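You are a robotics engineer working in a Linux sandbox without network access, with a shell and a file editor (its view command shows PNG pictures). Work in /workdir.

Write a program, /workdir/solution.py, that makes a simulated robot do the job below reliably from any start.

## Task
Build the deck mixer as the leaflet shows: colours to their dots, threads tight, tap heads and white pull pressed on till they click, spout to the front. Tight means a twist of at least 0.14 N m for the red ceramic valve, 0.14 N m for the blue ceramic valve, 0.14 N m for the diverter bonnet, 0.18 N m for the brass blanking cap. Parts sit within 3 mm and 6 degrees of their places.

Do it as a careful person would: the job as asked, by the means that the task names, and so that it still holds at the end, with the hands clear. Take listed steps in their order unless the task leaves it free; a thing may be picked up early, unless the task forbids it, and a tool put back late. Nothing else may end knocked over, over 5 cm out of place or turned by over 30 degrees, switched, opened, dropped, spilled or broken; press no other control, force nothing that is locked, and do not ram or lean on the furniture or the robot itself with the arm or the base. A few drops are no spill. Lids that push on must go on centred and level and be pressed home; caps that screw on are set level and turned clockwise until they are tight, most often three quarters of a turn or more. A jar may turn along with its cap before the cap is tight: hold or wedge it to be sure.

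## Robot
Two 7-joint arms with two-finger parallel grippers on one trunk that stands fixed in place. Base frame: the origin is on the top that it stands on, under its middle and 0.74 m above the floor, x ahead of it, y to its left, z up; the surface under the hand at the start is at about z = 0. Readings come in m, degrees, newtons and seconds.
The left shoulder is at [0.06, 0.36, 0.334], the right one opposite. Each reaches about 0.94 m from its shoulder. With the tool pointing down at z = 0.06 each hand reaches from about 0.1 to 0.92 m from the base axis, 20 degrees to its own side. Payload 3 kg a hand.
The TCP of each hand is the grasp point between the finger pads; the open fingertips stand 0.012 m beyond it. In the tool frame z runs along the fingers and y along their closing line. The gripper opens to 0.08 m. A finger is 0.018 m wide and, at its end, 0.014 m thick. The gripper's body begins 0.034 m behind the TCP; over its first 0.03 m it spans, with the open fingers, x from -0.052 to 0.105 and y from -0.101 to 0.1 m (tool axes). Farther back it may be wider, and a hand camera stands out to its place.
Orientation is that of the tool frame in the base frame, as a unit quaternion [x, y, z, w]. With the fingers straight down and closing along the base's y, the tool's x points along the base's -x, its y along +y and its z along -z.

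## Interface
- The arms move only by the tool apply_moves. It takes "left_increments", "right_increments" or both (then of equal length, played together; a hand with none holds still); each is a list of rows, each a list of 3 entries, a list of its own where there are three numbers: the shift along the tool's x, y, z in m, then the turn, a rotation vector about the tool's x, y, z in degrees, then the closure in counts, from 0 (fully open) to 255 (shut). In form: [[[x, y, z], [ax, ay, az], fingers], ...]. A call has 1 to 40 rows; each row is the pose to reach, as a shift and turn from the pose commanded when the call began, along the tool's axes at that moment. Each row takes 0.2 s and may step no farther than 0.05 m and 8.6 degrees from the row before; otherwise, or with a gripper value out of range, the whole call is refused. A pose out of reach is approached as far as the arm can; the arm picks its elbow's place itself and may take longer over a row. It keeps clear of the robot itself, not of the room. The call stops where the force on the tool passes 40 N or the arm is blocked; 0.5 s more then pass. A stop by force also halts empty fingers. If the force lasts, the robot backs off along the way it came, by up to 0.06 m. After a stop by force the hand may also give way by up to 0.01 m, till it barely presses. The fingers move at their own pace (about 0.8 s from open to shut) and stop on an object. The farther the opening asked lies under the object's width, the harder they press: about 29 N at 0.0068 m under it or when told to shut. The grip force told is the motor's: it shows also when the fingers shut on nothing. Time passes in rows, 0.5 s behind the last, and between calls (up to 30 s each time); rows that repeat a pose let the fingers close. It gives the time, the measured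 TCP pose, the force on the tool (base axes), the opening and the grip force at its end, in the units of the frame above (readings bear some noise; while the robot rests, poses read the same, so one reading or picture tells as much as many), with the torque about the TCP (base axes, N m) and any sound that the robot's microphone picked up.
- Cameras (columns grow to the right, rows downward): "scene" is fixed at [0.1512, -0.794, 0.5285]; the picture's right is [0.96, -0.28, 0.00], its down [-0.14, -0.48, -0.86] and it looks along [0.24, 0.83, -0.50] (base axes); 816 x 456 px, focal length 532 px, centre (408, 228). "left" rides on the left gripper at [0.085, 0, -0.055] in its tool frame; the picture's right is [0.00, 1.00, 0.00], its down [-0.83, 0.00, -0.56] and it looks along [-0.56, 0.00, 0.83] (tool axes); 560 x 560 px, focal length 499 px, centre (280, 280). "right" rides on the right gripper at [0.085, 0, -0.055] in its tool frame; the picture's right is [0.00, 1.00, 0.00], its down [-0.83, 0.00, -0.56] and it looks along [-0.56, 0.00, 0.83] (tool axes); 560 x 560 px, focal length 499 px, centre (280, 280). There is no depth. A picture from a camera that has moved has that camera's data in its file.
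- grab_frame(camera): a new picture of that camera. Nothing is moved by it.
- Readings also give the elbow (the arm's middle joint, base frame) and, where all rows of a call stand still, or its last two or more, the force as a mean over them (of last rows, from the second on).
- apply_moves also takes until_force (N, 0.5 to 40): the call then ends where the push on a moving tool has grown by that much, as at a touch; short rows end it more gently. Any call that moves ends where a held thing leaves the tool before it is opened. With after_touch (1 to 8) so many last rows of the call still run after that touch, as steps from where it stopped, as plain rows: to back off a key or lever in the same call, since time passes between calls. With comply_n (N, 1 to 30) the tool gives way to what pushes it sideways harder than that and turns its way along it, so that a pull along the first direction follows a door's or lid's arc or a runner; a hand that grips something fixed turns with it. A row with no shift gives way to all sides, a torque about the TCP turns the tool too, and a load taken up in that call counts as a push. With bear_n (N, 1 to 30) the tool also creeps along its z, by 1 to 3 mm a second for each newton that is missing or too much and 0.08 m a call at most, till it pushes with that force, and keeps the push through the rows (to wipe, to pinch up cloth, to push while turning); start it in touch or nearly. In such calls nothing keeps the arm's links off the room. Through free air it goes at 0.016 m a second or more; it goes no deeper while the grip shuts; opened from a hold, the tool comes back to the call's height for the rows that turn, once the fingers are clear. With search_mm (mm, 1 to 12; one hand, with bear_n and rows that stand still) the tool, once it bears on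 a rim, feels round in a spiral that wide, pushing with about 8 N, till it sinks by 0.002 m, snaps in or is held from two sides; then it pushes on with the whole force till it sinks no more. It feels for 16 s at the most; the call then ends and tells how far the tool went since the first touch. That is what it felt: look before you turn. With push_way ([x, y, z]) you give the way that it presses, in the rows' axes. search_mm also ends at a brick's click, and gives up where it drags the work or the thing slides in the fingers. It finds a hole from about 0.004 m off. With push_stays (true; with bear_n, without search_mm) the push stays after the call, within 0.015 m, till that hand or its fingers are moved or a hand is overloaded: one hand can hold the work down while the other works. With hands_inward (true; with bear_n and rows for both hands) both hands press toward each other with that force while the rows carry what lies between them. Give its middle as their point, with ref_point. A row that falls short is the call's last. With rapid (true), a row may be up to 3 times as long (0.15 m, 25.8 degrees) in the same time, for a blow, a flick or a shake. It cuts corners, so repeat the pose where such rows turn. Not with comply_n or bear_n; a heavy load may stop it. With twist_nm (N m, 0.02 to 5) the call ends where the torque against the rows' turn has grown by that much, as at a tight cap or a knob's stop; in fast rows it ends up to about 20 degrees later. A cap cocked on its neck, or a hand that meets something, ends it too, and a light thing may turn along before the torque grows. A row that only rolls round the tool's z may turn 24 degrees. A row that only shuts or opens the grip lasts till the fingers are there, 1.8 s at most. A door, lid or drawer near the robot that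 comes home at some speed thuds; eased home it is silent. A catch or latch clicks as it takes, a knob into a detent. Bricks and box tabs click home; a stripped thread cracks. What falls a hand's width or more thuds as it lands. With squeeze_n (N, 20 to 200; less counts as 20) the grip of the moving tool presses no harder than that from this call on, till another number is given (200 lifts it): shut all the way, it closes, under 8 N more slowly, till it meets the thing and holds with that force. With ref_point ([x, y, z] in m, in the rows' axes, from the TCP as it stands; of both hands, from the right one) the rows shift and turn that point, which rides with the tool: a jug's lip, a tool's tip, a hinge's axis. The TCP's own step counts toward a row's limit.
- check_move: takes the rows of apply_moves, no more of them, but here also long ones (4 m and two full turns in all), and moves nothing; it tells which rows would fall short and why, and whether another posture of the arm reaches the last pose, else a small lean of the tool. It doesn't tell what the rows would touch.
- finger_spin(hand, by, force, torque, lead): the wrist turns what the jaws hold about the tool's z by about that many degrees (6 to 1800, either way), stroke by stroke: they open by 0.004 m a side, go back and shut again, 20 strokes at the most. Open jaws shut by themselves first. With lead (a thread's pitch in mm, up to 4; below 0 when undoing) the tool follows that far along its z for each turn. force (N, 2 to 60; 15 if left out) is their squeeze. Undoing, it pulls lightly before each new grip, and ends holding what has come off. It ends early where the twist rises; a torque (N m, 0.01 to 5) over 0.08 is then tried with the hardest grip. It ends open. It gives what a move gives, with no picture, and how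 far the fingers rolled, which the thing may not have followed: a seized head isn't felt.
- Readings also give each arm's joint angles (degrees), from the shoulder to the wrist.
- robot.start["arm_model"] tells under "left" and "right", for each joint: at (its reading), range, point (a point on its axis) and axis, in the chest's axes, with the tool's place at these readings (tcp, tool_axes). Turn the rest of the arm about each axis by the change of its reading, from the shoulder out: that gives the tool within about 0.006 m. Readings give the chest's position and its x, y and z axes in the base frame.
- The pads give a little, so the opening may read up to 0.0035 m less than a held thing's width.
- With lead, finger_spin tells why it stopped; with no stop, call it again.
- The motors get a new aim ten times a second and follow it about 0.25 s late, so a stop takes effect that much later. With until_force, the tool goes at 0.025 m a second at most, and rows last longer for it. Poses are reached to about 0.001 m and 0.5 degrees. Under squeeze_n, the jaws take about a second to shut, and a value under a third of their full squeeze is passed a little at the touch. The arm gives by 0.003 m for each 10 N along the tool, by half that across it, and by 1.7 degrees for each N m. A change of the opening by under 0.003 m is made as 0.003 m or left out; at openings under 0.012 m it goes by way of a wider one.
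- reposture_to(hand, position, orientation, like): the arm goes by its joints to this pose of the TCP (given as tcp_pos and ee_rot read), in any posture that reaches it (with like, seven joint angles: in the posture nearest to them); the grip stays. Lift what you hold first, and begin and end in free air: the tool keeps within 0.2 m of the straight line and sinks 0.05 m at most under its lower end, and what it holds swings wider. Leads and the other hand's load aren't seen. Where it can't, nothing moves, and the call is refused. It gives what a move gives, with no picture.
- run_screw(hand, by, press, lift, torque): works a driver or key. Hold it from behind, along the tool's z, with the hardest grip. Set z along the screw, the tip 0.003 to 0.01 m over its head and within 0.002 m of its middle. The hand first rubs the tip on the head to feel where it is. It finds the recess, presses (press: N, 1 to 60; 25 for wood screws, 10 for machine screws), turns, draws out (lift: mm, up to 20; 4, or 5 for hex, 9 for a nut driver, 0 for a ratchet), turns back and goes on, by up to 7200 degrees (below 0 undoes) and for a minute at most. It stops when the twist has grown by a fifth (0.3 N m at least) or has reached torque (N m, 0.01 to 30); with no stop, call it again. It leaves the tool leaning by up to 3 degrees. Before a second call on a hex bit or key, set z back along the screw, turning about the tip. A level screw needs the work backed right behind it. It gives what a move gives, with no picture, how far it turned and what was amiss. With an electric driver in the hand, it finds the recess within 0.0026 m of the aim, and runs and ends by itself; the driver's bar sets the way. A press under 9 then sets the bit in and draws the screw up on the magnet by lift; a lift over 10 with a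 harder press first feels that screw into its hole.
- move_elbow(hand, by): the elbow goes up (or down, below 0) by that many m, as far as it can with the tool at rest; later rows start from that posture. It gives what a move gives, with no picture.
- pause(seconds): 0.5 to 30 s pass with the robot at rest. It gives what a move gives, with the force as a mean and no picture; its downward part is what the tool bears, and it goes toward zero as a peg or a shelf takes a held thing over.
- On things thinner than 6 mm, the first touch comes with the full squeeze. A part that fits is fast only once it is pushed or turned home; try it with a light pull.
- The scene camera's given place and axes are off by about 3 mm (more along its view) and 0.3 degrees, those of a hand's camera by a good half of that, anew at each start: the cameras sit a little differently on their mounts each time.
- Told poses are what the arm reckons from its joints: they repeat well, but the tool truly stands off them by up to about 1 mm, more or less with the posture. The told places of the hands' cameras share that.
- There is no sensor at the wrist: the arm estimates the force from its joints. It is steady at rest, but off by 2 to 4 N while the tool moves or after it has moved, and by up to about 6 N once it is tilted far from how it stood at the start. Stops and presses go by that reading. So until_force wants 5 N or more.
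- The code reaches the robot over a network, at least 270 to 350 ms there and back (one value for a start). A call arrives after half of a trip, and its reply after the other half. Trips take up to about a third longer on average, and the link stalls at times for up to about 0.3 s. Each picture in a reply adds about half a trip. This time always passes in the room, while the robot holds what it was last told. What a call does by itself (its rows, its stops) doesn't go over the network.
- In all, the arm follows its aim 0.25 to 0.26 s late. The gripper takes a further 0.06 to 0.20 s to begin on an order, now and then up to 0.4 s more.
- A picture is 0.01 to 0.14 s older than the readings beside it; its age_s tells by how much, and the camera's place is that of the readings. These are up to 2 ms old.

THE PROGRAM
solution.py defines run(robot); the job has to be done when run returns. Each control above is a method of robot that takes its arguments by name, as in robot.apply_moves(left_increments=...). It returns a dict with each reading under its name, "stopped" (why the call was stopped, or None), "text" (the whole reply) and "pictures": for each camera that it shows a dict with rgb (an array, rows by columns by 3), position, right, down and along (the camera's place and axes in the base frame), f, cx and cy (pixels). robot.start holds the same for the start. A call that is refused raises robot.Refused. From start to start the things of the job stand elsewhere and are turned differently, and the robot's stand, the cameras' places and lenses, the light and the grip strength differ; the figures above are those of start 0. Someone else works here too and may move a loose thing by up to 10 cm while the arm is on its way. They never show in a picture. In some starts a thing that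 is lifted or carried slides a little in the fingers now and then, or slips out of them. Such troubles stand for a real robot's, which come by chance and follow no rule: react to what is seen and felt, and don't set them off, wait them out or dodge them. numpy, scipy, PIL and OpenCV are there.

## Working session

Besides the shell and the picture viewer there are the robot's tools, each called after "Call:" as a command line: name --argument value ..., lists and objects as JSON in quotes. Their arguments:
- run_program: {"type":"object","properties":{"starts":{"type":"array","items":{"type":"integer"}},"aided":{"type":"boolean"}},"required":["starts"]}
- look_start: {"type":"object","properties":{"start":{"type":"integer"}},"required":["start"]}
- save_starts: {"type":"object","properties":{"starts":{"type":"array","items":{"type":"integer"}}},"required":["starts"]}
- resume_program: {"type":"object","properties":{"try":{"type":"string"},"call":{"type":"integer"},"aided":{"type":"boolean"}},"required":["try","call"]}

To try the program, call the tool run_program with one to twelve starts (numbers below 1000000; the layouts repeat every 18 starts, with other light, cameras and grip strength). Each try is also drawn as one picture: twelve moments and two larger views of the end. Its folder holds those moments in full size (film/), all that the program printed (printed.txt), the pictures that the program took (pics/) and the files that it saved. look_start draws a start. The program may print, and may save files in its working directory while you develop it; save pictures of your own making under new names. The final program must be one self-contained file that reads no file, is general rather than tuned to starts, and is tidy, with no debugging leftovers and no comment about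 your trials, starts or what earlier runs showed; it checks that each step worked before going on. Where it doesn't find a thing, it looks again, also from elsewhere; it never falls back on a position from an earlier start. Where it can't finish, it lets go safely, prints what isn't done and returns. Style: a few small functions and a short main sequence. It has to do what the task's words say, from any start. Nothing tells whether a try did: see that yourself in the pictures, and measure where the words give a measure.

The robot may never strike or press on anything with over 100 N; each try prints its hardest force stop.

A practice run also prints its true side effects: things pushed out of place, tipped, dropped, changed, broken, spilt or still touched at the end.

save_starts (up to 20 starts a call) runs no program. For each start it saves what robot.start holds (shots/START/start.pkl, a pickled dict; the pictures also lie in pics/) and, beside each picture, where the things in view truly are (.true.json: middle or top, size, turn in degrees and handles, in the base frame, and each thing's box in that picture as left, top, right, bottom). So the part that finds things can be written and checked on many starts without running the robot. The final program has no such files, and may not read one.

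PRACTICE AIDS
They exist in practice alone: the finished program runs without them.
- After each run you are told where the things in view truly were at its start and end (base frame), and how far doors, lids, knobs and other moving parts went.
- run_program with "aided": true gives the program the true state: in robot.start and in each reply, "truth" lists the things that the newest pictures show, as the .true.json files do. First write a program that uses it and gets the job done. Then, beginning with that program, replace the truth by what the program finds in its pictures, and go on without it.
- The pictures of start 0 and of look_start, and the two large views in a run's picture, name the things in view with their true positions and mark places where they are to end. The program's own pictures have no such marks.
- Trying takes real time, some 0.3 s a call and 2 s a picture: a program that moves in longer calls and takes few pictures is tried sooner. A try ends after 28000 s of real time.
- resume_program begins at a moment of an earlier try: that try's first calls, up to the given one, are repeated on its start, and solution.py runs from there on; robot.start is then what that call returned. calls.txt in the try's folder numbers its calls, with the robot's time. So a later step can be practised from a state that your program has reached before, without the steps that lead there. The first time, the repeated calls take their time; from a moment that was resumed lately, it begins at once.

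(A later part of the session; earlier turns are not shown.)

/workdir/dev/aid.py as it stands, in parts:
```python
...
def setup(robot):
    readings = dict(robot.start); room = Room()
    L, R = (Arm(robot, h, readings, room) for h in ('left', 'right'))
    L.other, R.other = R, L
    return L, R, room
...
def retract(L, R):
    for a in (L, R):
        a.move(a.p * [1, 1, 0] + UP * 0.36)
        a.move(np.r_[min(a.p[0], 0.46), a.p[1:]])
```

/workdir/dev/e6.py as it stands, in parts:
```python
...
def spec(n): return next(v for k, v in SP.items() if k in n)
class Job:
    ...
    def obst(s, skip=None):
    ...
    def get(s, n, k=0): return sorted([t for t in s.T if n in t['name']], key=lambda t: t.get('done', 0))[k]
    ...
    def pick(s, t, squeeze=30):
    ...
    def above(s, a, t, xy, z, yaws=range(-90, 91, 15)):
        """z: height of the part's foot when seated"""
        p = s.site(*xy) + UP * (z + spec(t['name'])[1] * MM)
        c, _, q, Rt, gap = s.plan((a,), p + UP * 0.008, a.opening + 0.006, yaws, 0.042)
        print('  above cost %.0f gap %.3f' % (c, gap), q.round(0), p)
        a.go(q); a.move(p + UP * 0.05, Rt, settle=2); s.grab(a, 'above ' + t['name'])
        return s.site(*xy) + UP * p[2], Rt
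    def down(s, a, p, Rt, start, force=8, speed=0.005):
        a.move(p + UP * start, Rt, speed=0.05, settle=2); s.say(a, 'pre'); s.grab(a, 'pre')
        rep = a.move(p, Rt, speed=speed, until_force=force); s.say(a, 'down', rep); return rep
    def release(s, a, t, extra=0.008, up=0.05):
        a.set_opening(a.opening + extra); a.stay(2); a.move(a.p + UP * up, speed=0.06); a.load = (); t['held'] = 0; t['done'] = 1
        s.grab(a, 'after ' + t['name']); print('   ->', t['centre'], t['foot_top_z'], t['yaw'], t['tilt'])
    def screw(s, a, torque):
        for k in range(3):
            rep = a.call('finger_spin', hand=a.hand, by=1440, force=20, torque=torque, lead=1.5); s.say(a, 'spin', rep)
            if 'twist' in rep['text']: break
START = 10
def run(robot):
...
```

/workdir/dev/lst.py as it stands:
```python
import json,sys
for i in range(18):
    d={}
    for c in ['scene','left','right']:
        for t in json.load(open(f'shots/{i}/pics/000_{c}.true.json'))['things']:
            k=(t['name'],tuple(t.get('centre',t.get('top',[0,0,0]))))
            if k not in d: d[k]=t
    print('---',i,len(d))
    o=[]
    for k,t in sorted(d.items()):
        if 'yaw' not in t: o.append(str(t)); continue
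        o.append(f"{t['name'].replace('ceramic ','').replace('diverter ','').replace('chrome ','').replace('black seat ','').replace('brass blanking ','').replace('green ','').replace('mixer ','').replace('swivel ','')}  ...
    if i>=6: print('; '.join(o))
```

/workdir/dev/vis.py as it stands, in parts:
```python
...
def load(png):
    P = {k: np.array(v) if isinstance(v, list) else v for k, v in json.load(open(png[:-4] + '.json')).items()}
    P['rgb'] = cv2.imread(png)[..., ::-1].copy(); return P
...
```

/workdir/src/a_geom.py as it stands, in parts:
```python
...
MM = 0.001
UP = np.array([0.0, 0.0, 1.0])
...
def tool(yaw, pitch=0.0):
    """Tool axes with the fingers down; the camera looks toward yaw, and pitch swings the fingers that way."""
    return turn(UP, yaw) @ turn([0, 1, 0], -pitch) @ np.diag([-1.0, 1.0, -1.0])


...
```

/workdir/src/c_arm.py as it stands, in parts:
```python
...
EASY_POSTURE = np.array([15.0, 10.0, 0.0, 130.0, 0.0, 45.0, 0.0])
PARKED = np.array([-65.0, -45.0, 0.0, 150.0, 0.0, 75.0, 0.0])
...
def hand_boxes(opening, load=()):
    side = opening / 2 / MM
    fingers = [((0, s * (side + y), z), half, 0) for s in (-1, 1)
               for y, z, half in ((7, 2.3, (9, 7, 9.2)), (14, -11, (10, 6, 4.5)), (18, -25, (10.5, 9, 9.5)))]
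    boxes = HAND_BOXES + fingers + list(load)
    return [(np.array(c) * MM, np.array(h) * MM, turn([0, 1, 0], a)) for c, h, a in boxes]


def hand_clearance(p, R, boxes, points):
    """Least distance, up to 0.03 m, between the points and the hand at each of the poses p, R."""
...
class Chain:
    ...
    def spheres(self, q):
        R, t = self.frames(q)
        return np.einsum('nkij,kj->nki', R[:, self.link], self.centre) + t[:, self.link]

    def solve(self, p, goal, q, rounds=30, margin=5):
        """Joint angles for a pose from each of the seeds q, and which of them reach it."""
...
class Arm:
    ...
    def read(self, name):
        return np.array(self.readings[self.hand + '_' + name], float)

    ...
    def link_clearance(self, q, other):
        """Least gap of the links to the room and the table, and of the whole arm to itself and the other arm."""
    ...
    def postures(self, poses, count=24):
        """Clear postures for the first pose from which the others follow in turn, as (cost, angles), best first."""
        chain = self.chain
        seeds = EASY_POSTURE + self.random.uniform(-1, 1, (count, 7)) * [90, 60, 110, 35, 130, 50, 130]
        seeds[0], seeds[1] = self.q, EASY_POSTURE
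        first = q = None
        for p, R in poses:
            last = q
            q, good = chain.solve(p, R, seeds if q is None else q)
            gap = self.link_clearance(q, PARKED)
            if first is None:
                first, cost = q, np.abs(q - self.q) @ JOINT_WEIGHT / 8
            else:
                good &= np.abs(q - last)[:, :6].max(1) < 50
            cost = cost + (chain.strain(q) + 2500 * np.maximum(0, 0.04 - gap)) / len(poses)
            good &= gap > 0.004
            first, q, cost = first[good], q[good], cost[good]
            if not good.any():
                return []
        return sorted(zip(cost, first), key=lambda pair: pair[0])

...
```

View /workdir/start0/pics/000_scene.png

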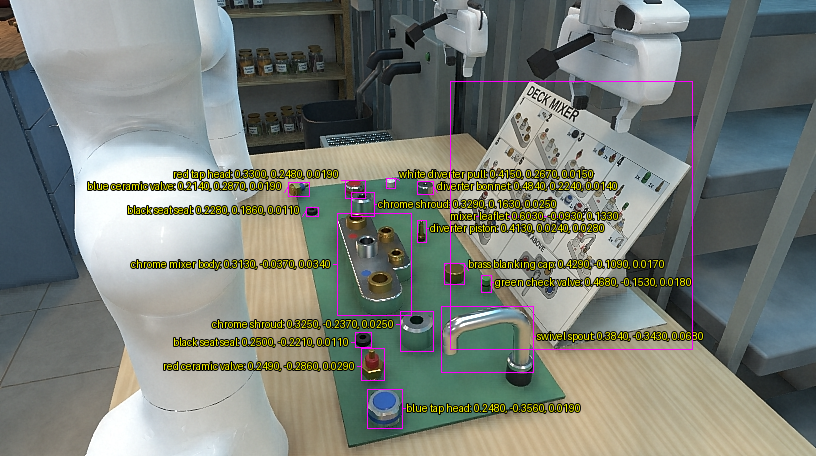

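```bash
cd /workdir && sed -i 's/if i>=6: //' dev/lst.py && python3 dev/lst.py; cat runs/011_start10/printed.txt | head -40; cat dev/e7.py; python3 -c "
import pickle
d=pickle.load(open('shots/10/start.pkl','rb'))
print(d.keys())
print(d['arm_model']['right'])
"
```

```text
--- 0 16
seal 228,186,11 y30; seal 250,-221,11 y-91; blue valve 214,287,19 y116 T90; blue tap head 248,-356,19 y-91; cap 429,-109,17 y95; body 313,-37,34 y-91; shroud 325,-237,25 y-91; shroud 329,163,25 y-91; bonnet 484,224,14 y77; piston 413,24,28 y55; check valve 468,-153,18 y166; leaflet 603,-93,133 y-90; red valve 249,-286,29 y-91; red tap head 330,248,19 y-91; spout 384,-343,68 y-91 T3; white pull 415,267,15 y-91
--- 1 15
seal 263,-267,11 y-90; blue valve 104,183,13 y-152 T90; blue tap head 264,-402,19 y-90; cap 458,-122,17 y-154; body 323,-82,34 y-90; shroud 82,92,19 y80; shroud 429,-483,19 y-18; bonnet 467,215,14 y-88; piston 454,98,28 y134; check valve 472,-29,18 y95; parts board 352,-82,15 y-90; leaflet 610,-95,133 y-90; red valve 264,-332,29 y-90; spout 400,-386,68 y-90 T3; white pull 417,176,15 y40
--- 2 14
seal 275,72,11 y17; blue valve 179,167,12 y-106 T113; cap 465,-269,17 y173; body 314,-93,34 y-89; shroud 347,103,25 y-62; shroud 413,-522,19 y-168; bonnet 319,266,12 y9 T14; piston 401,-37,28 y119; check valve 458,-149,18 y4; parts board 343,-93,15 y-89; leaflet 618,-100,133 y-90; red tap head 323,192,19 y-89; spout 394,-397,68 y-89 T3; white pull 408,213,15 y-89
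--- 3 16
seal 190,-576,5 y2; seal 220,-46,11 y-122; blue valve 267,93,19 y11 T90; blue tap head 255,-515,19 y-90; cap 415,-415,17 y-90; body 317,-195,34 y-90; shroud 95,-56,19 y87; shroud 502,-509,22 y-84 T9; bonnet 507,205,8 y17; piston 465,-281,28 y-125; check valve 388,-107,18 y90; leaflet 610,-202,133 y-90; red valve 319,-579,13 y14 T90; red tap head 330,90,19 y-90; spout 391,-500,68 y-90 T3; white pull 415,110,15 y-90
--- 4 15
seal 179,165,11 y-172; seal 205,-230,11 y-90; blue valve 183,301,19 y126 T90; blue tap head 205,-365,19 y-90; cap 365,39,17 y42; body 266,-45,34 y-90; shroud 264,159,25 y33; shroud 389,-282,25 y15; bonnet 447,226,12 y116 T12; parts board 295,-45,15 y-90; leaflet 559,-50,133 y-89; red valve 328,-463,13 y151 T90; red tap head 280,240,19 y-90; spout 341,-350,68 y-90 T3; white pull 385,240,15 y-176
--- 5 15
seal 255,-180,11 y-90; seal 279,209,11 y57; blue tap head 255,-315,19 y-90; cap 453,-5,17 y-75; body 316,5,34 y-90; shroud 440,-425,19 y71; bonnet 384,436,8 y-112; piston 430,124,28 y-109; check valve 407,-106,18 y81; parts board 345,5,15 y-90; leaflet 605,0,133 y-91; red valve 252,-389,13 y-111 T90; red tap head 330,290,19 y-90; spout 391,-300,68 y-90 T3; white pull 415,310,15 y-90
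--- 6 16
seal 123,235,5 y73; seal 205,-130,11 y-90; blue tap head 205,-265,19 y-90; {'name': 'boot dryer key', 'centre': [0.586, 0.79, 0.19], 'handles': [[0.582, 0.79, 0.19]], 'moves': 'slides', 'axis': [1.0, 0.0, 0.0], 'now': -0.0, 'shut_open': [0.0, 0.004], 'box': [183, 80, 192, 88]}; cap 409,-123,17 y-26; body 266,55,34 y-90; shroud 201,267,25 y179; shroud 280,-145,25 y-90; bonnet 461,326,8 y75; piston 325,223,28 y-15; check valve 382,91,18 y-147; leaflet 557,9,133 y-89; red valve 205,-195,29 y-90; red tap head 280,340,19 y-90; spout 341,-250,68 y-90 T3; white pull 365,360,15 y-90
--- 7 16
seal 255,-230,11 y-90; seal 255,165,11 y176; blue valve 265,227,19 y172 T90; blue tap head 255,-365,19 y-90; cap 403,59,17 y-39; body 316,-45,34 y-90; shroud 185,196,22 y-180 T9; shroud 330,-245,25 y-90; bonnet 468,227,14 y-81; piston 399,-171,28 y-7; check valve 482,42,18 y-158; leaflet 617,-67,133 y-90; red valve 298,-421,13 y-97 T90; red tap head 330,240,19 y-90; spout 391,-350,68 y-90 T3; white pull 415,260,15 y-90
--- 8 16
seal 165,52,5 y67; seal 255,-280,11 y-90; blue valve 255,155,29 y-90; blue tap head 255,-415,19 y-90; cap 441,-92,17 y-87; body 317,-95,34 y-90; shroud 314,129,25 y-6; shroud 362,-518,19 y51; bonnet 322,251,14 y-32; piston 390,-118,28 y16; check valve 478,-314,18 y76; leaflet 622,-72,133 y-90; red valve 255,-345,29 y-90; red tap head 330,190,19 y-90; spout 391,-400,68 y-90 T3; white pull 429,203,15 y141
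--- 9 14
seal 208,-594,5 y119; blue tap head 255,-515,19 y-90; cap 424,-243,17 y82; body 317,-195,34 y-90; shroud 399,-615,19 y93; bonnet 500,53,11 y55 T11; piston 441,-169,28 y-158; check valve 426,-288,18 y92; parts board 345,-195,15 y-90; leaflet 606,-224,133 y-92; red valve 310,-570,12 y-5 T111; red tap head 330,90,19 y-90; spout 391,-500,68 y-90 T3; white pull 400,120,15 y-124
--- 10 16
seal 227,-489,5 y85; blue valve 255,155,29 y-90; blue tap head 255,-415,19 y-90; cap 447,-286,17 y-54; body 316,-95,34 y-90; shroud 174,128,19 y-45; shroud 414,-508,19 y18; bonnet 407,316,8 y164; piston 397,-11,28 y161; check valve 412,-201,18 y79; parts board 345,-95,15 y-90; leaflet 616,-65,133 y-89; red valve 255,-345,29 y-90; red tap head 330,190,19 y-90; spout 391,-400,68 y-90 T3; white pull 415,210,15 y-90
--- 11 16
seal 255,-330,11 y-90; seal 327,48,11 y19; blue valve 251,171,19 y132 T90; blue tap head 255,-465,19 y-90; cap 430,-221,17 y-4; body 316,-145,34 y-90; shroud 330,-345,25 y-90; bonnet 481,122,14 y-100; piston 382,15,28 y20; check valve 422,-28,18 y-118; parts board 345,-145,15 y-90; leaflet 617,-100,133 y-90; red valve 320,-524,13 y180 T90; red tap head 330,140,19 y-90; spout 391,-450,68 y-90 T3; white pull 415,160,15 y-90
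--- 12 16
seal 164,127,11 y-123; seal 205,-230,11 y-90; blue valve 195,297,19 y-124 T90; blue tap head 205,-365,19 y-90; cap 401,-64,17 y-158; body 266,-45,34 y-90; shroud 227,140,25 y36; shroud 280,-245,25 y-90; bonnet 283,372,8 y-142; piston 431,-173,28 y-25; check valve 310,114,18 y18; leaflet 560,-45,133 y-90; red valve 205,-295,29 y-90; red tap head 280,240,19 y-90; spout 341,-350,68 y-90 T3; white pull 365,260,15 y-90
--- 13 15
seal 174,-580,5 y-136; seal 337,22,11 y108; blue tap head 255,-515,19 y-90; cap 436,-366,17 y-96; body 317,-195,34 y-90; shroud 383,-603,19 y-77; bonnet 476,163,12 y167 T13; piston 476,12,28 y-170; check valve 475,-89,18 y-153; parts board 345,-195,15 y-90; leaflet 612,-111,133 y-89; red valve 281,-590,13 y-86 T90; red tap head 330,90,19 y-90; spout 391,-500,68 y-90 T3; white pull 419,72,15 y-34
--- 14 16
seal 247,-293,5 y159; seal 260,270,11 y96; blue valve 257,420,19 y165 T90; blue tap head 255,-215,19 y-90; cap 412,28,17 y151; body 316,105,34 y-90; shroud 190,274,22 y64 T10; shroud 509,-232,19 y88; bonnet 434,513,8 y-150; piston 466,118,28 y155; check valve 441,-26,18 y-52; leaflet 614,87,133 y-92; red valve 255,-145,29 y-90; red tap head 330,390,19 y-90; spout 391,-200,68 y-90 T3; white pull 415,410,15 y-90
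--- 15 16
seal 240,96,11 y-44; seal 243,-289,11 y-90; blue valve 227,252,19 y164 T90; blue tap head 244,-424,19 y-90; cap 463,-203,17 y119; body 304,-104,34 y-90; shroud 320,78,25 y73; shroud 400,-509,19 y-64; bonnet 477,223,12 y-141 T16; piston 460,113,28 y-149; check valve 400,-156,18 y97; leaflet 611,-120,133 y-90; red valve 243,-354,29 y-90; red tap head 315,181,19 y-90; spout 380,-408,68 y-90 T3; white pull 400,202,15 y-90
--- 16 14
seal 187,-579,5 y-58; blue tap head 255,-515,19 y-90; cap 463,-162,17 y17; body 316,-195,34 y-90; shroud 352,-611,19 y-38; bonnet 440,233,8 y145; piston 472,-7,28 y109; check valve 404,-200,18 y-95; parts board 345,-195,15 y-90; leaflet 613,-198,133 y-93; red valve 255,-445,29 y-90; red tap head 330,90,19 y-90; spout 391,-500,68 y-90 T3; white pull 415,120,15 y-27
--- 17 16
seal 188,89,9 y62 T32; seal 249,-292,11 y-89; blue valve 197,191,19 y-107 T90; blue tap head 252,-427,19 y-89; cap 444,-59,17 y163; body 307,-106,34 y-89; shroud 317,94,25 y-89; shroud 494,-398,22 y94 T11; bonnet 327,344,8 y21; piston 501,11,15 y-101 T68; check valve 493,-300,7 y105 T90; leaflet 612,-41,133 y-87; red valve 251,-357,29 y-89; red tap head 315,179,19 y-89; spout 388,-409,68 y-89 T3; white pull 399,201,15 y-89
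[  -4.5    9.3  -41.9  159.6 -155.3  -15.    -9.6]
[  11.   10.  -58.  160. -156.  -17.   -9.] [ 0.216 -0.491  0.084] [0.053] [  11.6   10.   -57.7  160.1 -156.6  -17.    -8. ]
[  27.   11.  -74.  161. -156.  -19.   -8.] [ 0.21  -0.493  0.094] [0.038] [  27.5   11.1  -73.8  160.5 -157.1  -19.3   -7.1]
[  43.   12.  -90.  161. -157.  -22.   -7.] [ 0.207 -0.496  0.107] [0.029] [  43.7   13.1  -91.2  161.3 -154.6  -21.9  -10.4]
[  59.   13. -106.  162. -157.  -24.   -7.] [ 0.209 -0.496  0.122] [0.027] [  57.9   14.1 -105.1  161.6 -155.9  -24.2   -8.3]
[  75.   14. -122.  162. -158.  -26.   -6.] [ 0.213 -0.493  0.137] [0.03] [  70.2   16.4 -118.9  162.6 -153.2  -27.   -12.2]
[  -4.    9.  -42.  160. -155.  -15.  -10.] [ 0.227 -0.489  0.077] [0.071] : it found no way there; n
[  0. -20.   0. 150.   0.  60.   0.] [ 0.427 -0.36   0.257] [0.152] : it found no way there; n
-30 0.22 [ True] [-60.  -7.   0. 168.   0.  49.  -0.] [ 0.17  -0.551  0.1  ] [0.085] : it found no way there; n
-30 0.19 [False] [-59. -11.  -1. 172.  -0.  49.   0.] [ 0.157 -0.528  0.1  ] [0.061] : it found no way there; n
-30 0.17 [False] [-27. -13. -37. 172. -11.  51.   8.] [ 0.153 -0.521  0.099] [0.056] : it found no way there; n
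-30 0.15 [ True] [ -4. -96. -99. 172. -76. 114.  55.] [ 0.135 -0.49   0.1  ] [-0.041] : it found no way there; n
-45 0.17 [ True] [-60.  -3.   0. 166.   0.  61.  -0.] [ 0.145 -0.507  0.1  ] [0.064] : it found no way there; n
-45 0.15 [ True] [-60.  -5.   0. 170.   0.  61.  -0.] [ 0.135 -0.49   0.1  ] [0.045] : it found no way there; n
-45 0.13 [False] [-59.  -7.  -1. 172.  -0.  60.   0.] [ 0.128 -0.477  0.099] [0.033] : it found no way there; n
-45 0.11 [False] [-56.  -5.  -4. 172.  -0.  61.   0.] [ 0.124 -0.471  0.097] [0.026] : it found no way there; n

def run(robot):
    np.set_printoptions(precision=3, suppress=True, linewidth=200)
    robot.start['arm_model'] = pickle.load(open('/workdir/shots/10/start.pkl', 'rb'))['arm_model']
    L, R, room = setup(robot); R.grip = 255
    print(R.q)
    def hop(q):
        p, Rt = R.chain.pose(q)
        try:
            R.call('reposture_to', hand='right', position=p[0].tolist(), like=list(q), orientation=Rotation.from_matrix(Rt[0]).as_quat().tolist()); r = R.q
        except Trouble as e: r = str(e)[24:50]
        print(np.round(q), p[0], R.link_clearance(np.array([q]), L.q), r)
    a = R.q; b = np.array([75, 14, -122, 162, -158, -26, -6.])
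    for k in (0.2, 0.4, 0.6, 0.8, 1): hop(a + (b - a) * k)
    hop(a)
    # toward the base with an ordinary posture
    for q in R.path_to(np.array([0, -20, 0, 150, 0, 60, 0.]), [])[1:]: hop(q)
    for pitch, ds in ((-30, (0.22, 0.19, 0.17, 0.15)), (-45, (0.17, 0.15, 0.13, 0.11))):
        for d in ds:
            q, ok = R.chain.solve(np.array([0.06 + d * 0.5, -0.36 - d * 0.866, 0.1]), tool(-60, pitch), [-60, 0, 0, 160, 0, 50, 0], margin=2)
            print(pitch, d, ok, end=' '); hop(q[0])
dict_keys(['stopped', 'text', 'clock', 'left_tcp_pos', 'left_ee_rot', 'left_wrist_force', 'left_ft_torque', 'left_width', 'left_gripper_force', 'left_joint angles', 'left_elbow', 'right_tcp_pos', 'right_ee_rot', 'right_wrist_force', 'right_ft_torque', 'right_width', 'right_gripper_force', 'right_joint angles', 'right_elbow', 'chest position', 'chest axes', 'pictures', 'arm_model'])
{'at': [2.06, -25.85, 3.55, 148.15, 1.81, 57.7, 4.2], 'range': [[-164.0, 164.0], [-99.0, 99.0], [-164.0, 164.0], [6.0, 174.0], [-164.0, 164.0], [-33.0, 179.0], [-209.0, 119.0]], 'point': [[0.06, -0.36, 0.0], [0.06, -0.36, 0.0], [-0.0777, -0.3649, 0.2844], [-0.0038, -0.3572, 0.3203], [0.3635, -0.3271, 0.1847], [0.3635, -0.3271, 0.1847], [0.4512, -0.3206, 0.0776]], 'axis': [[0.0, 0.0, 1.0], [-0.0359, 0.9994, 0.0], [-0.4358, -0.0156, 0.8999], [-0.0915, 0.9954, -0.027], [0.8427, 0.0629, -0.5347], [-0.0747, 0.9972, -0.0003], [-0.0003, -0.0003, -1.0]], 'slides': [False, False, False, False, False, False, False], 'tcp': [0.4512, -0.3206, -0.0224], 'tool_axes': [[-1.0, -0.0014, 0.0004], [-0.0014, 1.0, -0.0003], [-0.0003, -0.0003, -1.0]]}
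```

```bash
cd /workdir && cat > dev/o2.py <<'E'
exec(open('src/a_geom.py').read()); exec(open('src/c_arm.py').read()); exec(open('dev/aid.py').read())
np.set_printoptions(precision=3, suppress=True, linewidth=200)
class Rb: pass
rb=Rb(); rb.start=pickle.load(open('shots/10/start.pkl','rb'))
L,R,room=setup(rb)
rng=np.random.default_rng(0)
for p in [(0.255,-0.415,0.028),(0.255,-0.515,0.028),(0.227,-0.489,0.018),(0.205,-0.365,0.028),(0.19,-0.576,0.018)]:
    print(p, np.hypot(p[0]-.06,p[1]+.36))
    seeds = EASY_POSTURE + rng.uniform(-1, 1, (600, 7)) * [140, 80, 160, 35, 160, 70, 130]
    q,ok=R.chain.solve(np.array(p),tool(0),seeds,margin=3,rounds=60)
    q=q[ok]; gap=R.link_clearance(q,PARKED); q=q[gap>0]; gap=gap[gap>0]
    for lo in range(-170,170,20):
        m=(q[:,4]>=lo)&(q[:,4]<lo+20)
        if m.any():
            i=np.argmax(np.where(m,gap,-1)); print('   ',q[i].round(0),gap[i].round(3))
E
python3 dev/o2.py
```

```text
(0.255, -0.415, 0.028) 0.20260799589354808
    [ -22.   16.   -7.  161. -145.   -3.  116.] 0.006
    [ 120.  -14. -161.  169. -116.    5.   75.] 0.006
    [-152.  -14.  161.  169.  116.    5. -107.] 0.006
    [  -5.   16.    6.  163.  136.   -2. -135.] 0.006
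    [ -13.   17.    5.  158.  161.   -5. -169.] 0.006
(0.255, -0.515, 0.028) 0.24909837414162303
    [ -35.   21.   -9.  150. -160.  -10.  116.] 0.071
    [ 148.  -20.  161.  154. -136.   -9.   87.] 0.071
    [ 149.  -20.  158.  156. -127.   -9.   76.] 0.071
    [ -32.   18.  -25.  161. -108.   -8.   53.] 0.058
    [-15.  17. -39. 170. -71. -12.  18.] 0.02
    [-16.  17. -39. 171. -69. -11.  15.] 0.019
    [ 119.  -17. -142.  171.   69.  -11.  -92.] 0.071
    [ -65.   20.   43.  168.   80.  -13. -103.] 0.071
    [ -42.   17.   22.  163.  102.   -6. -123.] 0.071
    [ 134.  -19. -157.  157.  125.   -9. -150.] 0.071
    [ 135.  -20. -161.  154.  137.   -9. -164.] 0.071
    [ -42.   21.   11.  151.  157.  -10. -189.] 0.071
(0.227, -0.489, 0.018) 0.2110213259365034
    [ -41.   20.   -4.  156. -161.   -4.  116.] 0.032
    [ -45.   19.   -5.  158. -149.   -3.  100.] 0.032
    [  99.  -18. -161.  166. -118.    7.   56.] 0.032
    [  54.  -30. -126.  171. -110.   25.   36.] 0.003
    [-130.  -30.  126.  170.  110.   25. -112.] 0.032
    [-161.  -19.  150.  168.  114.   11. -125.] 0.032
    [ -31.   19.    5.  158.  149.   -3. -175.] 0.032
    [ -34.   20.    4.  157.  159.   -4. -189.] 0.032
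(0.205, -0.365, 0.028) 0.14508618128546907
(0.19, -0.576, 0.018) 0.2521031534907883
    [ -58.   23.   -7.  149. -161.   -9.   97.] 0.06
    [ -57.   23.  -11.  151. -148.   -8.   81.] 0.06
    [ -58.   21.  -15.  155. -130.   -7.   58.] 0.06
    [ -92.   18.   12.  163. -102.    4.   21.] 0.06
    [-28.  24. -45. 168. -72. -18.   1.] 0.022
    [-31.  23. -42. 169. -68. -16.  -4.] 0.025
    [  93.  -23. -137.  169.   69.  -16. -115.] 0.06
    [  76.  -34. -124.  165.   79.  -28. -130.] 0.06
    [-161.  -29.  129.  165.  101.   22. -130.] 0.06
    [-126.  -71.  115.  169.  111.   67. -115.] 0.06
    [ -61.   23.   11.  151.  149.   -8. -200.] 0.06
    [ -61.   23.   10.  150.  152.   -8. -203.] 0.06
```

```bash
cd /workdir && python3 - <<'E'
s=open('src/c_arm.py').read()
s=s.replace("            good &= gap > 0.004\n","            good &= (gap > 0.004) & (q[:, 5] > 0) & (np.abs(q[:, 4]) < 120) & (np.abs(q[:, 2]) < 100)\n")
open('src/c_arm.py','w').write(s)
s=open('dev/e6.py').read()
i=s.index('START = 10')
open('dev/job0.py','w').write(s[:i])
open('dev/e8.py','w').write('''START = 8
def run(robot):
    j = Job(robot); retract(j.L, j.R)
    for y in (0.1, -0.1):
        t = j.get('seal'); a = j.pick(t); p, Rt = j.above(a, t, (0, y), 0.0465); j.down(a, p, Rt, 0.009); j.release(a, t)
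    for n, y in (('red cer', 0.1), ('blue cer', -0.1)):
        t = j.get(n); a = j.pick(t); p, Rt = j.above(a, t, (0, y), 0.044); j.down(a, p, Rt, 0.012); j.screw(a, 0.2); j.release(a, t, 0.002)
    t = j.get('piston'); a = j.pick(t); p, Rt = j.above(a, t, (0.04, 0.035), 0.035); j.down(a, p, Rt, 0.025); j.release(a, t)
    t = j.get('check'); a = j.pick(t); p, Rt = j.above(a, t, (0.04, -0.035), 0.0405); j.down(a, p, Rt, 0.02); j.release(a, t)
''')
E
cat src/a_geom.py src/c_arm.py dev/aid.py dev/job0.py dev/e8.py > solution.py
```

```text
(no output)
```

Call:
run_program --starts '[8]' --aided true

```text
start 8: the program crashed; ended at 77 s after 46 calls; force stops 0; side effects: none; picture: runs/012_start8/film.png
truly, at the start (base frame, m): chrome mixer body middle [0.317, -0.095, 0.034], turned -90.0 degrees; black seat seal middle [0.165, 0.052, 0.005], turned 67.0 degrees; chrome shroud middle [0.314, 0.129, 0.025], turned -6.0 degrees; black seat seal middle [0.255, -0.28, 0.011], turned -90.0 degrees; chrome shroud middle [0.362, -0.518, 0.019], turned 51.0 degrees; diverter piston middle [0.39, -0.118, 0.028], turned 16.0 degrees; green check valve middle [0.478, -0.314, 0.018], turned 76.0 degrees; swivel spout middle [0.391, -0.4, 0.068], turned -90.0 degrees; red ceramic valve middle [0.255, -0.345, 0.029], turned -90.0 degrees; red tap head middle [0.33, 0.19, 0.019], turned -90.0 degrees; blue ceramic valve middle [0.255, 0.155, 0.029], turned -90.0 degrees; blue tap head middle [0.255, -0.415, 0.019], turned -90.0 degrees; diverter bonnet middle [0.322, 0.251, 0.014], turned -32.0 degrees; white diverter pull middle [0.429, 0.203, 0.015], turned 141.0 degrees; brass blanking cap middle [0.441, -0.092, 0.017], turned -87.0 degrees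; mixer leaflet middle [0.622, -0.072, 0.133], turned -90.0 degrees
truly, at the end (base frame, m): chrome mixer body middle [0.317, -0.095, 0.034], turned -90.0 degrees; black seat seal middle [0.3, -0.195, 0.041], turned -44.0 degrees; chrome shroud middle [0.362, -0.518, 0.019], turned 51.0 degrees; diverter piston middle [0.39, -0.118, 0.028], turned 16.0 degrees; green check valve middle [0.478, -0.314, 0.018], turned 76.0 degrees; swivel spout middle [0.391, -0.4, 0.068], turned -90.0 degrees; red ceramic valve middle [0.255, -0.345, 0.029], turned -90.0 degrees; blue ceramic valve middle [0.255, 0.155, 0.029], turned -90.0 degrees; blue tap head middle [0.255, -0.415, 0.019], turned -90.0 degrees; brass blanking cap middle [0.441, -0.092, 0.017], turned -87.0 degrees; green parts board middle [0.345, -0.095, 0.015], turned -90.0 degrees; mixer leaflet middle [0.622, -0.072, 0.133], turned -90.0 degrees
PICK black seat seal right cost 25 gap 0.016 [ 64.  12.  10. 151.  -7.  17.  21.] [0.165  0.052  0.0175]
   grip [0.165  0.0516 0.0176] F [-0.6 -0.4  1.8] Tz -0.07 w 0.021 g 27.8 None
   lift [0.1646 0.0519 0.0769] F [ 0.4  0.5 -0.6] Tz -0.04 w 0.021 g 27.5 None
  above cost 16 gap 0.009 [ 57.   6.  -0. 150.   0.  24.  -3.] [0.2995 0.005  0.064 ]
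   pre [0.2993 0.0054 0.0732] F [-2.4 -0.7  0.9] Tz -0.07 w 0.021 g 27.8 
   down [0.2993 0.0053 0.0642] F [-0.9 -1.1  3.5] Tz -0.12 w 0.021 g 28.4 None
   -> [0.3, 0.005, 0.041] [0.036, 0.046] 68.0 0
PICK black seat seal left cost 86 gap 0.010 [ 49.  44.  27.  98. -26.  45. -46.] [ 0.255  -0.28    0.0235]
   grip [ 0.2545 -0.2794  0.0238] F [ 0. -2.  2.] Tz 0.24 w 0.021 g 30.3 None
   lift [ 0.2547 -0.2797  0.0825] F [ 1.3 -1.5  1.9] Tz 0.02 w 0.021 g 30.2 None
  above cost 26 gap 0.009 [ 65.  27.   2. 115.  -2.  37. -22.] [ 0.2995 -0.195   0.064 ]
   pre [ 0.2995 -0.195   0.0728] F [-0.1 -1.6  2.1] Tz 0.23 w 0.021 g 29.8 
   down [ 0.2999 -0.1953  0.0649] F [ 0.4 -3.   2.8] Tz 0.14 w 0.021 g 29.7 None
   -> [0.3, -0.195, 0.041] [0.036, 0.046] -44.0 0
Traceback (most recent call last):
  File "solution.py", line 469, in run
    t = j.get(n); a = j.pick(t); p, Rt = j.above(a, t, (0, y), 0.044); j.down(a, p, Rt, 0.012); j.screw(a, 0.2); j.release(a, t, 0.002)
                      ~~~~~~^^^
  File "solution.py", line 436, in pick
    c, a, q, Rt, gap = s.plan((s.L, s.R), p, op, yaws)
                       ~~~~~~^^^^^^^^^^^^^^^^^^^^^^^^^
  File "solution.py", line 427, in plan
    return min(best, key=lambda b: b[0])
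ValueError: min() iterable argument is empty
```

```bash
cd /workdir && sed -i 's/(q\[:, 5\] > 0)/(q[:, 5] > -18)/' src/c_arm.py && cat > dev/o3.py <<'E'
for f in ('src/a_geom.py','src/c_arm.py','dev/aid.py','dev/job0.py'): exec(open(f).read())
import json
class Rb: pass
rb=Rb(); rb.start=pickle.load(open('shots/8/start.pkl','rb'))
rb.start['truth']=[t for c in ('scene','left','right') for t in json.load(open(f'shots/8/pics/000_{c}.true.json'))['things']]
j=Job(rb)
for n in ('red cer','blue tap','blue cer', 'spout'):
    t=j.get(n); j.obst(t); r,h=spec(n if n!='spout' else 'swivel spout') if n=='spout' else spec(t['name'])
    p=np.r_[t['centre'][:2], t['foot_top_z'][0]+h*MM]
    print(n,p)
    for yaw in range(-180,180,15):
        gap=hand_clearance(p,tool(yaw),hand_boxes(2*r*MM+.014),j.room.points)[0]
        print(yaw,round(gap,3),[[(round(c),q.round(0)) for c,q in a.postures([(p+UP*.06,tool(yaw)),(p,tool(yaw))])[:1]] for a in (j.L,j.R)])
    break
E
python3 dev/o3.py
```

```text
red cer [ 0.255 -0.345  0.038]
-180 0.013 [[], []]
-165 0.012 [[], []]
-150 -0.002 [[], []]
-135 -0.015 [[], []]
-120 -0.019 [[], []]
-105 -0.014 [[], []]
-90 0.008 [[], []]
-75 0.021 [[], []]
-60 0.028 [[], []]
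-45 0.022 [[], []]
-30 0.015 [[], []]
-15 0.012 [[], []]
0 0.013 [[], []]
15 0.012 [[], []]
30 -0.002 [[], []]
45 -0.015 [[], []]
60 -0.019 [[], []]
75 -0.014 [[], []]
90 0.008 [[], []]
105 0.021 [[], []]
120 0.013 [[], []]
135 -0.008 [[], []]
150 -0.012 [[], []]
165 -0.003 [[], []]
```

```bash
cd /workdir && cat >> dev/o3.py <<'E'
a=j.L
for yaw in (-180,-90,-60,-30,0,30):
  for dz in (0.06,0):
    q,ok=a.chain.solve(p+UP*dz,tool(yaw),[[75,40,0,100,0,45,0],[50,45,30,95,-26,45,-46],[90,45,-30,95,26,45,0]])
    for qq,o in zip(q,ok):
        B=a.chain.spheres(qq)[0]; O=j.R.chain.spheres(PARKED)[0]
        D=np.linalg.norm(B[:,None]-O,axis=-1)-a.chain.radius[:,None]-a.chain.radius-0.01; D[a.chain.link<1]=1
        i,k=np.unravel_index(D.argmin(),D.shape)
        dd=j.room.tree.query(B)[0]-a.chain.radius
        print(yaw,dz,qq.round(0),o,a.link_clearance(qq[None],PARKED),D.min().round(3),i,k,dd[7:a.chain.links].min().round(3))
E
python3 dev/o3.py | tail -36; python3 -c "
import pickle
d=pickle.load(open('/workdir/shots/10/start.pkl','rb'))
print(d['arm_model']['left'])
"
```

```text
-180 0.06 [ 60.  51.  19.  79. -19.  53. -96.] True [-0.0404] -0.04 17 2 0.118
-180 0.06 [ 49.  56.  35.  78. -35.  57. -89.] True [-0.0267] -0.027 17 2 0.118
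-180 0.06 [  77.   49.   -3.   80.    3.   51. -107.] True [-0.0606] -0.061 17 2 0.118
-180 0 [ 61.  57.  19.  77. -21.  49. -95.] True [-0.0068] -0.007 17 2 0.07
-180 0 [ 51.  62.  33.  76. -37.  53. -88.] True [0.0033] 0.003 17 2 0.07
-180 0 [  76.   55.   -2.   78.    2.   47. -107.] True [-0.0219] -0.022 17 2 0.07
-90 0.06 [ 72.  49.   3.  80.  -3.  51. -14.] True [-0.0553] -0.055 17 2 0.118
-90 0.06 [ 60.  51.  19.  79. -18.  53.  -6.] True [-0.0406] -0.041 17 2 0.118
-90 0.06 [ 89.  51. -19.  79.  19.  53. -25.] True [-0.0745] -0.075 17 2 0.118
-90 0 [ 72.  55.   3.  78.  -3.  47. -14.] True [-0.0186] -0.019 17 2 0.07
-90 0 [ 61.  57.  17.  77. -20.  49.  -6.] True [-0.0083] -0.008 21 6 0.07
-90 0 [ 88.  57. -18.  77.  20.  49. -25.] True [-0.0313] -0.031 17 2 0.07
-60 0.06 [77. 49. -3. 80.  3. 51. 13.] True [-0.0606] -0.061 17 2 0.118
-60 0.06 [ 64.  50.  14.  80. -13.  52.  21.] True [-0.0455] -0.045 17 2 0.118
-60 0.06 [ 93.  52. -25.  79.  24.  54.   2.] True [-0.0787] -0.079 17 2 0.118
-60 0 [77. 55. -3. 78.  3. 47. 13.] True [-0.0224] -0.022 17 2 0.07
-60 0 [ 65.  56.  12.  78. -14.  48.  21.] True [-0.0116] -0.012 17 2 0.07
-60 0 [ 92.  58. -23.  77.  26.  50.   2.] True [-0.0337] -0.034 17 2 0.07
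-30 0.06 [81. 49. -9. 80.  8. 52. 40.] True [-0.0656] -0.066 17 2 0.118
-30 0.06 [68. 49.  8. 80. -8. 52. 49.] True [-0.0505] -0.05 17 2 0.118
-30 0.06 [ 97.  54. -30.  79.  30.  56.  30.] True [-0.0826] -0.083 17 2 0.118
-30 0 [81. 56. -8. 78.  9. 47. 40.] True [-0.0259] -0.026 17 2 0.07
-30 0 [69. 55.  7. 78. -8. 47. 48.] True [-0.0155] -0.016 17 2 0.07
-30 0 [ 95.  60. -28.  77.  32.  51.  29.] True [-0.0368] -0.037 16 2 0.07
0 0.06 [ 85.  50. -14.  80.  14.  52.  68.] True [-0.0702] -0.07 17 2 0.118
0 0.06 [72. 49.  3. 80. -3. 51. 76.] True [-0.0555] -0.056 17 2 0.118
0 0.06 [100.  56. -35.  78.  35.  57.  57.] True [-0.0857] -0.086 17 2 0.118
0 0 [ 85.  56. -14.  77.  15.  48.  67.] True [-0.029] -0.029 17 2 0.07
0 0 [73. 55.  2. 78. -2. 47. 75.] True [-0.0194] -0.019 17 2 0.07
0 0 [ 98.  62. -33.  76.  37.  53.  57.] True [-0.0392] -0.039 16 2 0.07
30 0.06 [ 89.  51. -19.  79.  19.  53.  95.] True [-0.0746] -0.075 17 2 0.118
30 0.06 [ 77.  49.  -3.  80.   3.  51. 103.] True [-0.0606] -0.061 17 2 0.118
30 0.06 [103.  58. -40.  78.  40.  59.  85.] True [-0.0883] -0.088 17 2 0.118
30 0 [ 89.  57. -19.  77.  21.  49.  94.] True [-0.0318] -0.032 17 2 0.07
30 0 [ 78.  55.  -4.  78.   4.  47. 102.] True [-0.0232] -0.023 17 2 0.07
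30 0 [101.  64. -38.  76.  42.  55.  85.] True [-0.0406] -0.041 16 2 0.07
{'at': [11.34, 16.98, 4.32, 103.52, -1.48, 59.56, 16.18], 'range': [[-164.0, 164.0], [-99.0, 99.0], [-164.0, 164.0], [6.0, 174.0], [-164.0, 164.0], [-33.0, 179.0], [-209.0, 119.0]], 'point': [[0.06, 0.36, 0.0], [0.06, 0.36, 0.0], [0.1505, 0.3419, 0.3023], [0.2264, 0.3203, 0.2782], [0.585, 0.2183, 0.1548], [0.585, 0.2183, 0.1548], [0.6695, 0.1937, 0.0478]], 'axis': [[0.0, 0.0, -1.0], [0.1966, 0.9805, 0.0], [-0.2864, 0.0574, -0.9564], [0.2666, 0.9636, -0.022], [-0.8279, 0.2406, 0.5067], [0.2793, 0.9602, 0.0003], [-0.0001, -0.0003, 1.0]], 'slides': [False, False, False, False, False, False, False], 'tcp': [0.6695, 0.1937, -0.0522], 'tool_axes': [[-1.0, 0.0007, -0.0001], [0.0007, 1.0, 0.0003], [0.0001, 0.0003, -1.0]]}
```

```bash
cd /workdir && cat > dev/e8.py <<'E'
START = 8
def run(robot):
    j = Job(robot); retract(j.L, j.R)
    for y in (0.1, -0.1):
        t = j.get('seal'); a = j.pick(t); p, Rt = j.above(a, t, (0, y), 0.0465); j.down(a, p, Rt, 0.009); j.release(a, t)
    for n, y in (('blue cer', -0.1),):
        t = j.get(n); a = j.pick(t); p, Rt = j.above(a, t, (0, y), 0.040); j.down(a, p, Rt, 0.016); j.screw(a, 0.2); j.release(a, t, 0.002)
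    t = j.get('piston'); a = j.pick(t); p, Rt = j.above(a, t, (0.04, 0.035), 0.035); j.down(a, p, Rt, 0.025); j.release(a, t)
    t = j.get('check'); a = j.pick(t); p, Rt = j.above(a, t, (0.04, -0.035), 0.0405); j.down(a, p, Rt, 0.02); j.release(a, t)
    t = j.get('bonnet'); a = j.pick(t); p, Rt = j.above(a, t, (0.04, 0.035), 0.040); j.down(a, p, Rt, 0.045); j.screw(a, 0.2); j.release(a, t, 0.002)
    t = j.get('brass'); a = j.pick(t); p, Rt = j.above(a, t, (0.04, -0.035), 0.040); j.down(a, p, Rt, 0.03); j.screw(a, 0.25); j.release(a, t, 0.002)
E
cat src/a_geom.py src/c_arm.py dev/aid.py dev/job0.py dev/e8.py > solution.py
```

```text
(no output)
```

Call:
run_program --starts '[8]' --aided true

```text
start 8: the program ran to its end; ended at 568 s after 145 calls; force stops 0; side effects: none; picture: runs/013_start8/film.png
truly, at the start (base frame, m): chrome mixer body middle [0.317, -0.095, 0.034], turned -90.0 degrees; black seat seal middle [0.165, 0.052, 0.005], turned 67.0 degrees; chrome shroud middle [0.314, 0.129, 0.025], turned -6.0 degrees; black seat seal middle [0.255, -0.28, 0.011], turned -90.0 degrees; chrome shroud middle [0.362, -0.518, 0.019], turned 51.0 degrees; diverter piston middle [0.39, -0.118, 0.028], turned 16.0 degrees; green check valve middle [0.478, -0.314, 0.018], turned 76.0 degrees; swivel spout middle [0.391, -0.4, 0.068], turned -90.0 degrees; red ceramic valve middle [0.255, -0.345, 0.029], turned -90.0 degrees; red tap head middle [0.33, 0.19, 0.019], turned -90.0 degrees; blue ceramic valve middle [0.255, 0.155, 0.029], turned -90.0 degrees; blue tap head middle [0.255, -0.415, 0.019], turned -90.0 degrees; diverter bonnet middle [0.322, 0.251, 0.014], turned -32.0 degrees; white diverter pull middle [0.429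, 0.203, 0.015], turned 141.0 degrees; brass blanking cap middle [0.441, -0.092, 0.017], turned -87.0 degrees; mixer leaflet middle [0.622, -0.072, 0.133], turned -90.0 degrees
truly, at the end (base frame, m): chrome mixer body middle [0.275, -0.132, 0.034], turned -93.0 degrees; black seat seal middle [0.254, -0.231, 0.041], turned -48.0 degrees; chrome shroud middle [0.362, -0.518, 0.019], turned 51.0 degrees; diverter piston middle [0.302, -0.097, 0.057], turned 24.0 degrees; green check valve middle [0.299, -0.17, 0.048], turned 140.0 degrees; swivel spout middle [0.391, -0.4, 0.068], turned -90.0 degrees; red ceramic valve middle [0.255, -0.345, 0.029], turned -90.0 degrees; blue ceramic valve middle [0.254, -0.231, 0.069], turned -165.0 degrees; blue tap head middle [0.255, -0.415, 0.019], turned -90.0 degrees; diverter bonnet middle [0.302, -0.097, 0.056], turned -57.0 degrees; brass blanking cap middle [0.144, -0.173, 0.011], turned 129.0 degrees; green parts board middle [0.345, -0.095, 0.015], turned -90.0 degrees; mixer leaflet middle [0.622, -0.072, 0.133], turned -90.0 degrees
8] F [-1.1 -1.2 -1.5] Tz -0.17 w 0.0136 g 29.4 None
  above cost 40 gap 0.010 [ 42.  -4.  -2. 164.  -1.  21.  -5.] [ 0.3343 -0.1308  0.068 ]
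   pre [ 0.3344 -0.1309  0.088 ] F [0.4 0.  0.9] Tz -0.03 w 0.0136 g 29.7 
   down [ 0.335  -0.1305  0.0781] F [-1.5 -1.   0.9] Tz -0.1 w 0.0136 g 29.3 stopped in row 14 (right hand): the force on the tool changed by as much as was asked; the commanded pose now lies on the row's line, as far along as the tool got
   -> [0.337, -0.132, 0.048] [0.036, 0.06] 103.0 0
PICK diverter bonnet right cost 21 gap 0.018 [ 67.  39.  -0. 100.   0.  41.   7.] [0.322 0.251 0.021]
   grip [0.3216 0.2508 0.0214] F [-1.4  0.6  2.2] Tz -0.05 w 0.0353 g 29.7 None
   lift [0.3212 0.2507 0.0807] F [-1.4  1.2 -0.1] Tz -0.13 w 0.0353 g 29.3 None
  above cost 34 gap 0.007 [ 48.   5.  -1. 155.   0.  21. -28.] [ 0.3367 -0.0608  0.055 ]
   pre [ 0.3361 -0.06    0.0995] F [-0.1  0.5  1.2] Tz -0.14 w 0.0353 g 29.9 
   down [ 0.3379 -0.0603  0.0668] F [-1.3 -0.8  1.7] Tz -0.09 w 0.0353 g 29.6 stopped in row 37 (right hand): the force on the tool changed by as much as was asked; the commanded pose now lies on the row's line, as far along as the tool got
   spin [ 0.3325 -0.0871  0.0638] F [-1.2  0.1  0. ] Tz -0.03 w 0.0798 g 0.0 the twist at the wrist rose to the torque asked for | fingers rolled: 368.0 | strokes: 6
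   -> [0.322, -0.082, 0.056] [0.048, 0.064] -63.0 0
PICK brass blanking cap right cost 12 gap 0.030 [ 35.  15.   0. 144.  -0.  22.   5.] [ 0.441 -0.092  0.025]
   grip [ 0.4407 -0.0922  0.0244] F [-0.8 -0.5  1.2] Tz -0.07 w 0.0333 g 29.5 None
   lift [ 0.4406 -0.0917  0.0852] F [-0.5  0.3  0.4] Tz -0.16 w 0.0333 g 29.6 None
  above cost 73 gap 0.007 [ 39.  -7.   0. 169.   0.  18.  54.] [ 0.314  -0.1525  0.059 ]
   pre [ 0.3131 -0.1526  0.0888] F [-1.3 -1.2  0.9] Tz 0.01 w 0.0333 g 29.7 
   down [ 0.3134 -0.1525  0.0693] F [-0.3 -0.3 -0.5] Tz -0.12 w 0.0333 g 30.0 stopped in row 24 (right hand): the force on the tool changed by as much as was asked; the commanded pose now lies on the row's line, as far along as the tool got
   spin [ 0.2969 -0.1623  0.067 ] F [-0.9  0.5  1.4] Tz 0.03 w 0.0136 g 18.3 the grip shut on nothing | fingers rolled: 50.0 | strokes: 1
   spin [ 0.2984 -0.1678  0.0671] F [-1.2 -1.4  0.9] Tz 0.05 w 0.0224 g 0.0 None | fingers rolled: 1070.0 | strokes: 7
   spin [ 0.2982 -0.1689  0.0653] F [0.1 0.  0.3] Tz 0.0 w 0.0224 g 0.0 None | fingers rolled: 1080.0 | strokes: 7
   -> [0.144, -0.173, 0.011] [0.0, 0.021] 129.0 180
```

```bash
cd /workdir && cat runs/013_start8/printed.txt | tail -n +13 | head -24; cat runs/013_start8/calls.txt | cut -c1-200 | sed -n 40,145p | grep -v "reposture\|grab_frame"
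```

```text
   down [ 0.2996 -0.1952  0.0648] F [ 2.5 -1.4  5.1] Tz 0.3 w 0.0213 g 30.4 None
   -> [0.299, -0.195, 0.041] [0.036, 0.046] -45.0 0
PICK blue ceramic valve right cost 37 gap 0.017 [ 70.  23.  -1. 127.   0.  30.  54.] [0.255 0.155 0.038]
   grip [0.2547 0.1543 0.038 ] F [-0.6 -0.3  1. ] Tz -0.16 w 0.0171 g 26.5 None
   lift [0.2549 0.1554 0.0976] F [-0.9 -0.4 -1.7] Tz -0.09 w 0.0171 g 26.1 None
  above cost 141 gap 0.017 [-27. -52.  83. 169.  75.  54.   2.] [ 0.2995 -0.195   0.072 ]
   pre [ 0.2997 -0.1941  0.088 ] F [-0.8 -0.3  0.5] Tz -0.01 w 0.0171 g 26.0 
   down [ 0.2987 -0.1948  0.0834] F [ 0.3 -0.9 -2.1] Tz -0.07 w 0.0171 g 26.3 stopped in row 6 (right hand): the force on the tool changed by as much as was asked; the commanded pose now lies on the row's line, as far along as the tool got
   spin [ 0.2942 -0.1955  0.0827] F [-1.2  0.1 -1.1] Tz -0.3 w 0.0283 g 0.1 None | fingers rolled: 1000.0 | strokes: 7
   spin [ 0.2931 -0.1949  0.0815] F [-2.5  0.3  1.1] Tz -0.11 w 0.028 g 0.1 the twist at the wrist rose to the torque asked for | fingers rolled: 174.0 | strokes: 4
   -> [0.294, -0.195, 0.069] [0.046, 0.091] -164.0 0
PICK diverter piston right cost 27 gap 0.014 [ 31.   6.   5. 154.  -1.  20.  22.] [ 0.39  -0.118  0.04 ]
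   grip [ 0.39   -0.1181  0.0406] F [-1.  -0.3  1.1] Tz -0.1 w 0.008 g 28.1 None
   lift [ 0.3895 -0.1179  0.0997] F [-0.1  0.6 -1.3] Tz -0.14 w 0.008 g 28.4 None
  above cost 11 gap 0.011 [ 47.   2.  -0. 155.   0.  23.  17.] [ 0.3367 -0.0608  0.069 ]
   pre [ 0.3361 -0.0603  0.0937] F [-0.7  0.5  0.7] Tz -0.06 w 0.008 g 29.0 
   down [ 0.3372 -0.0608  0.0863] F [1.9 0.2 1.1] Tz -0.02 w 0.008 g 28.7 stopped in row 12 (right hand): the force on the tool changed by as much as was asked; the commanded pose now lies on the row's line, as far along as the tool got
   -> [0.339, -0.06, 0.057] [0.036, 0.079] 26.0 0
PICK green check valve right cost 12 gap 0.011 [  3.   8.   3. 152.  -1.  19.  -8.] [ 0.478  -0.314   0.0335]
   grip [ 0.4773 -0.3142  0.0333] F [-1.2 -0.2  1.3] Tz -0.16 w 0.0136 g 29.3 None
   lift [ 0.4773 -0.3143  0.0938] F [-1.1 -1.2 -1.5] Tz -0.17 w 0.0136 g 29.4 None
  above cost 40 gap 0.010 [ 42.  -4.  -2. 164.  -1.  21.  -5.] [ 0.3343 -0.1308  0.068 ]
   pre [ 0.3344 -0.1309  0.088 ] F [0.4 0.  0.9] Tz -0.03 w 0.0136 g 29.7 
   down [ 0.335  -0.1305  0.0781] F [-1.5 -1.   0.9] Tz -0.1 w 0.0136 g 29.3 stopped in row 14 (right hand): the force on the tool changed by as much as was asked; the commanded pose now lies on the row's line, as far along as the tool got
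41 68.8 s apply_moves
43 71.9 s apply_moves
44 73.8 s apply_moves
45 75.7 s apply_moves
53 96.1 s apply_moves
55 97.9 s apply_moves
56 99.9 s apply_moves
57 102.4 s apply_moves
58 104.4 s apply_moves
62 111.5 s apply_moves
64 114.1 s apply_moves
66 116.6 s apply_moves
67 176.5 s finger_spin
68 213.2 s finger_spin
69 214.4 s apply_moves
70 216.2 s apply_moves
74 222.7 s apply_moves
76 224.4 s apply_moves
77 226.5 s apply_moves
78 228.8 s apply_moves
79 230.6 s apply_moves
82 234.3 s apply_moves
84 236.7 s apply_moves
86 240.4 s apply_moves
87 241.9 s apply_moves
88 243.7 s apply_moves
91 247.9 s apply_moves
93 249.7 s apply_moves
94 251.7 s apply_moves
95 253.8 s apply_moves
96 255.8 s apply_moves
99 260.2 s apply_moves
101 262.5 s apply_moves
103 266.6 s apply_moves
104 268.0 s apply_moves
105 269.8 s apply_moves
109 276.3 s apply_moves
111 278.1 s apply_moves
112 280.1 s apply_moves
113 282.2 s apply_moves
114 284.1 s apply_moves
117 288.9 s apply_moves
119 290.9 s apply_moves
121 299.7 s apply_moves
122 364.0 s finger_spin
123 365.2 s apply_moves
124 367.0 s apply_moves
127 372.5 s apply_moves
129 374.2 s apply_moves
130 376.3 s apply_moves
131 378.4 s apply_moves
132 380.5 s apply_moves
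135 384.9 s apply_moves
137 387.1 s apply_moves
139 393.3 s apply_moves
140 433.6 s finger_spin
141 494.1 s finger_spin
142 564.0 s finger_spin
143 565.3 s apply_moves
144 567.1 s apply_moves
```

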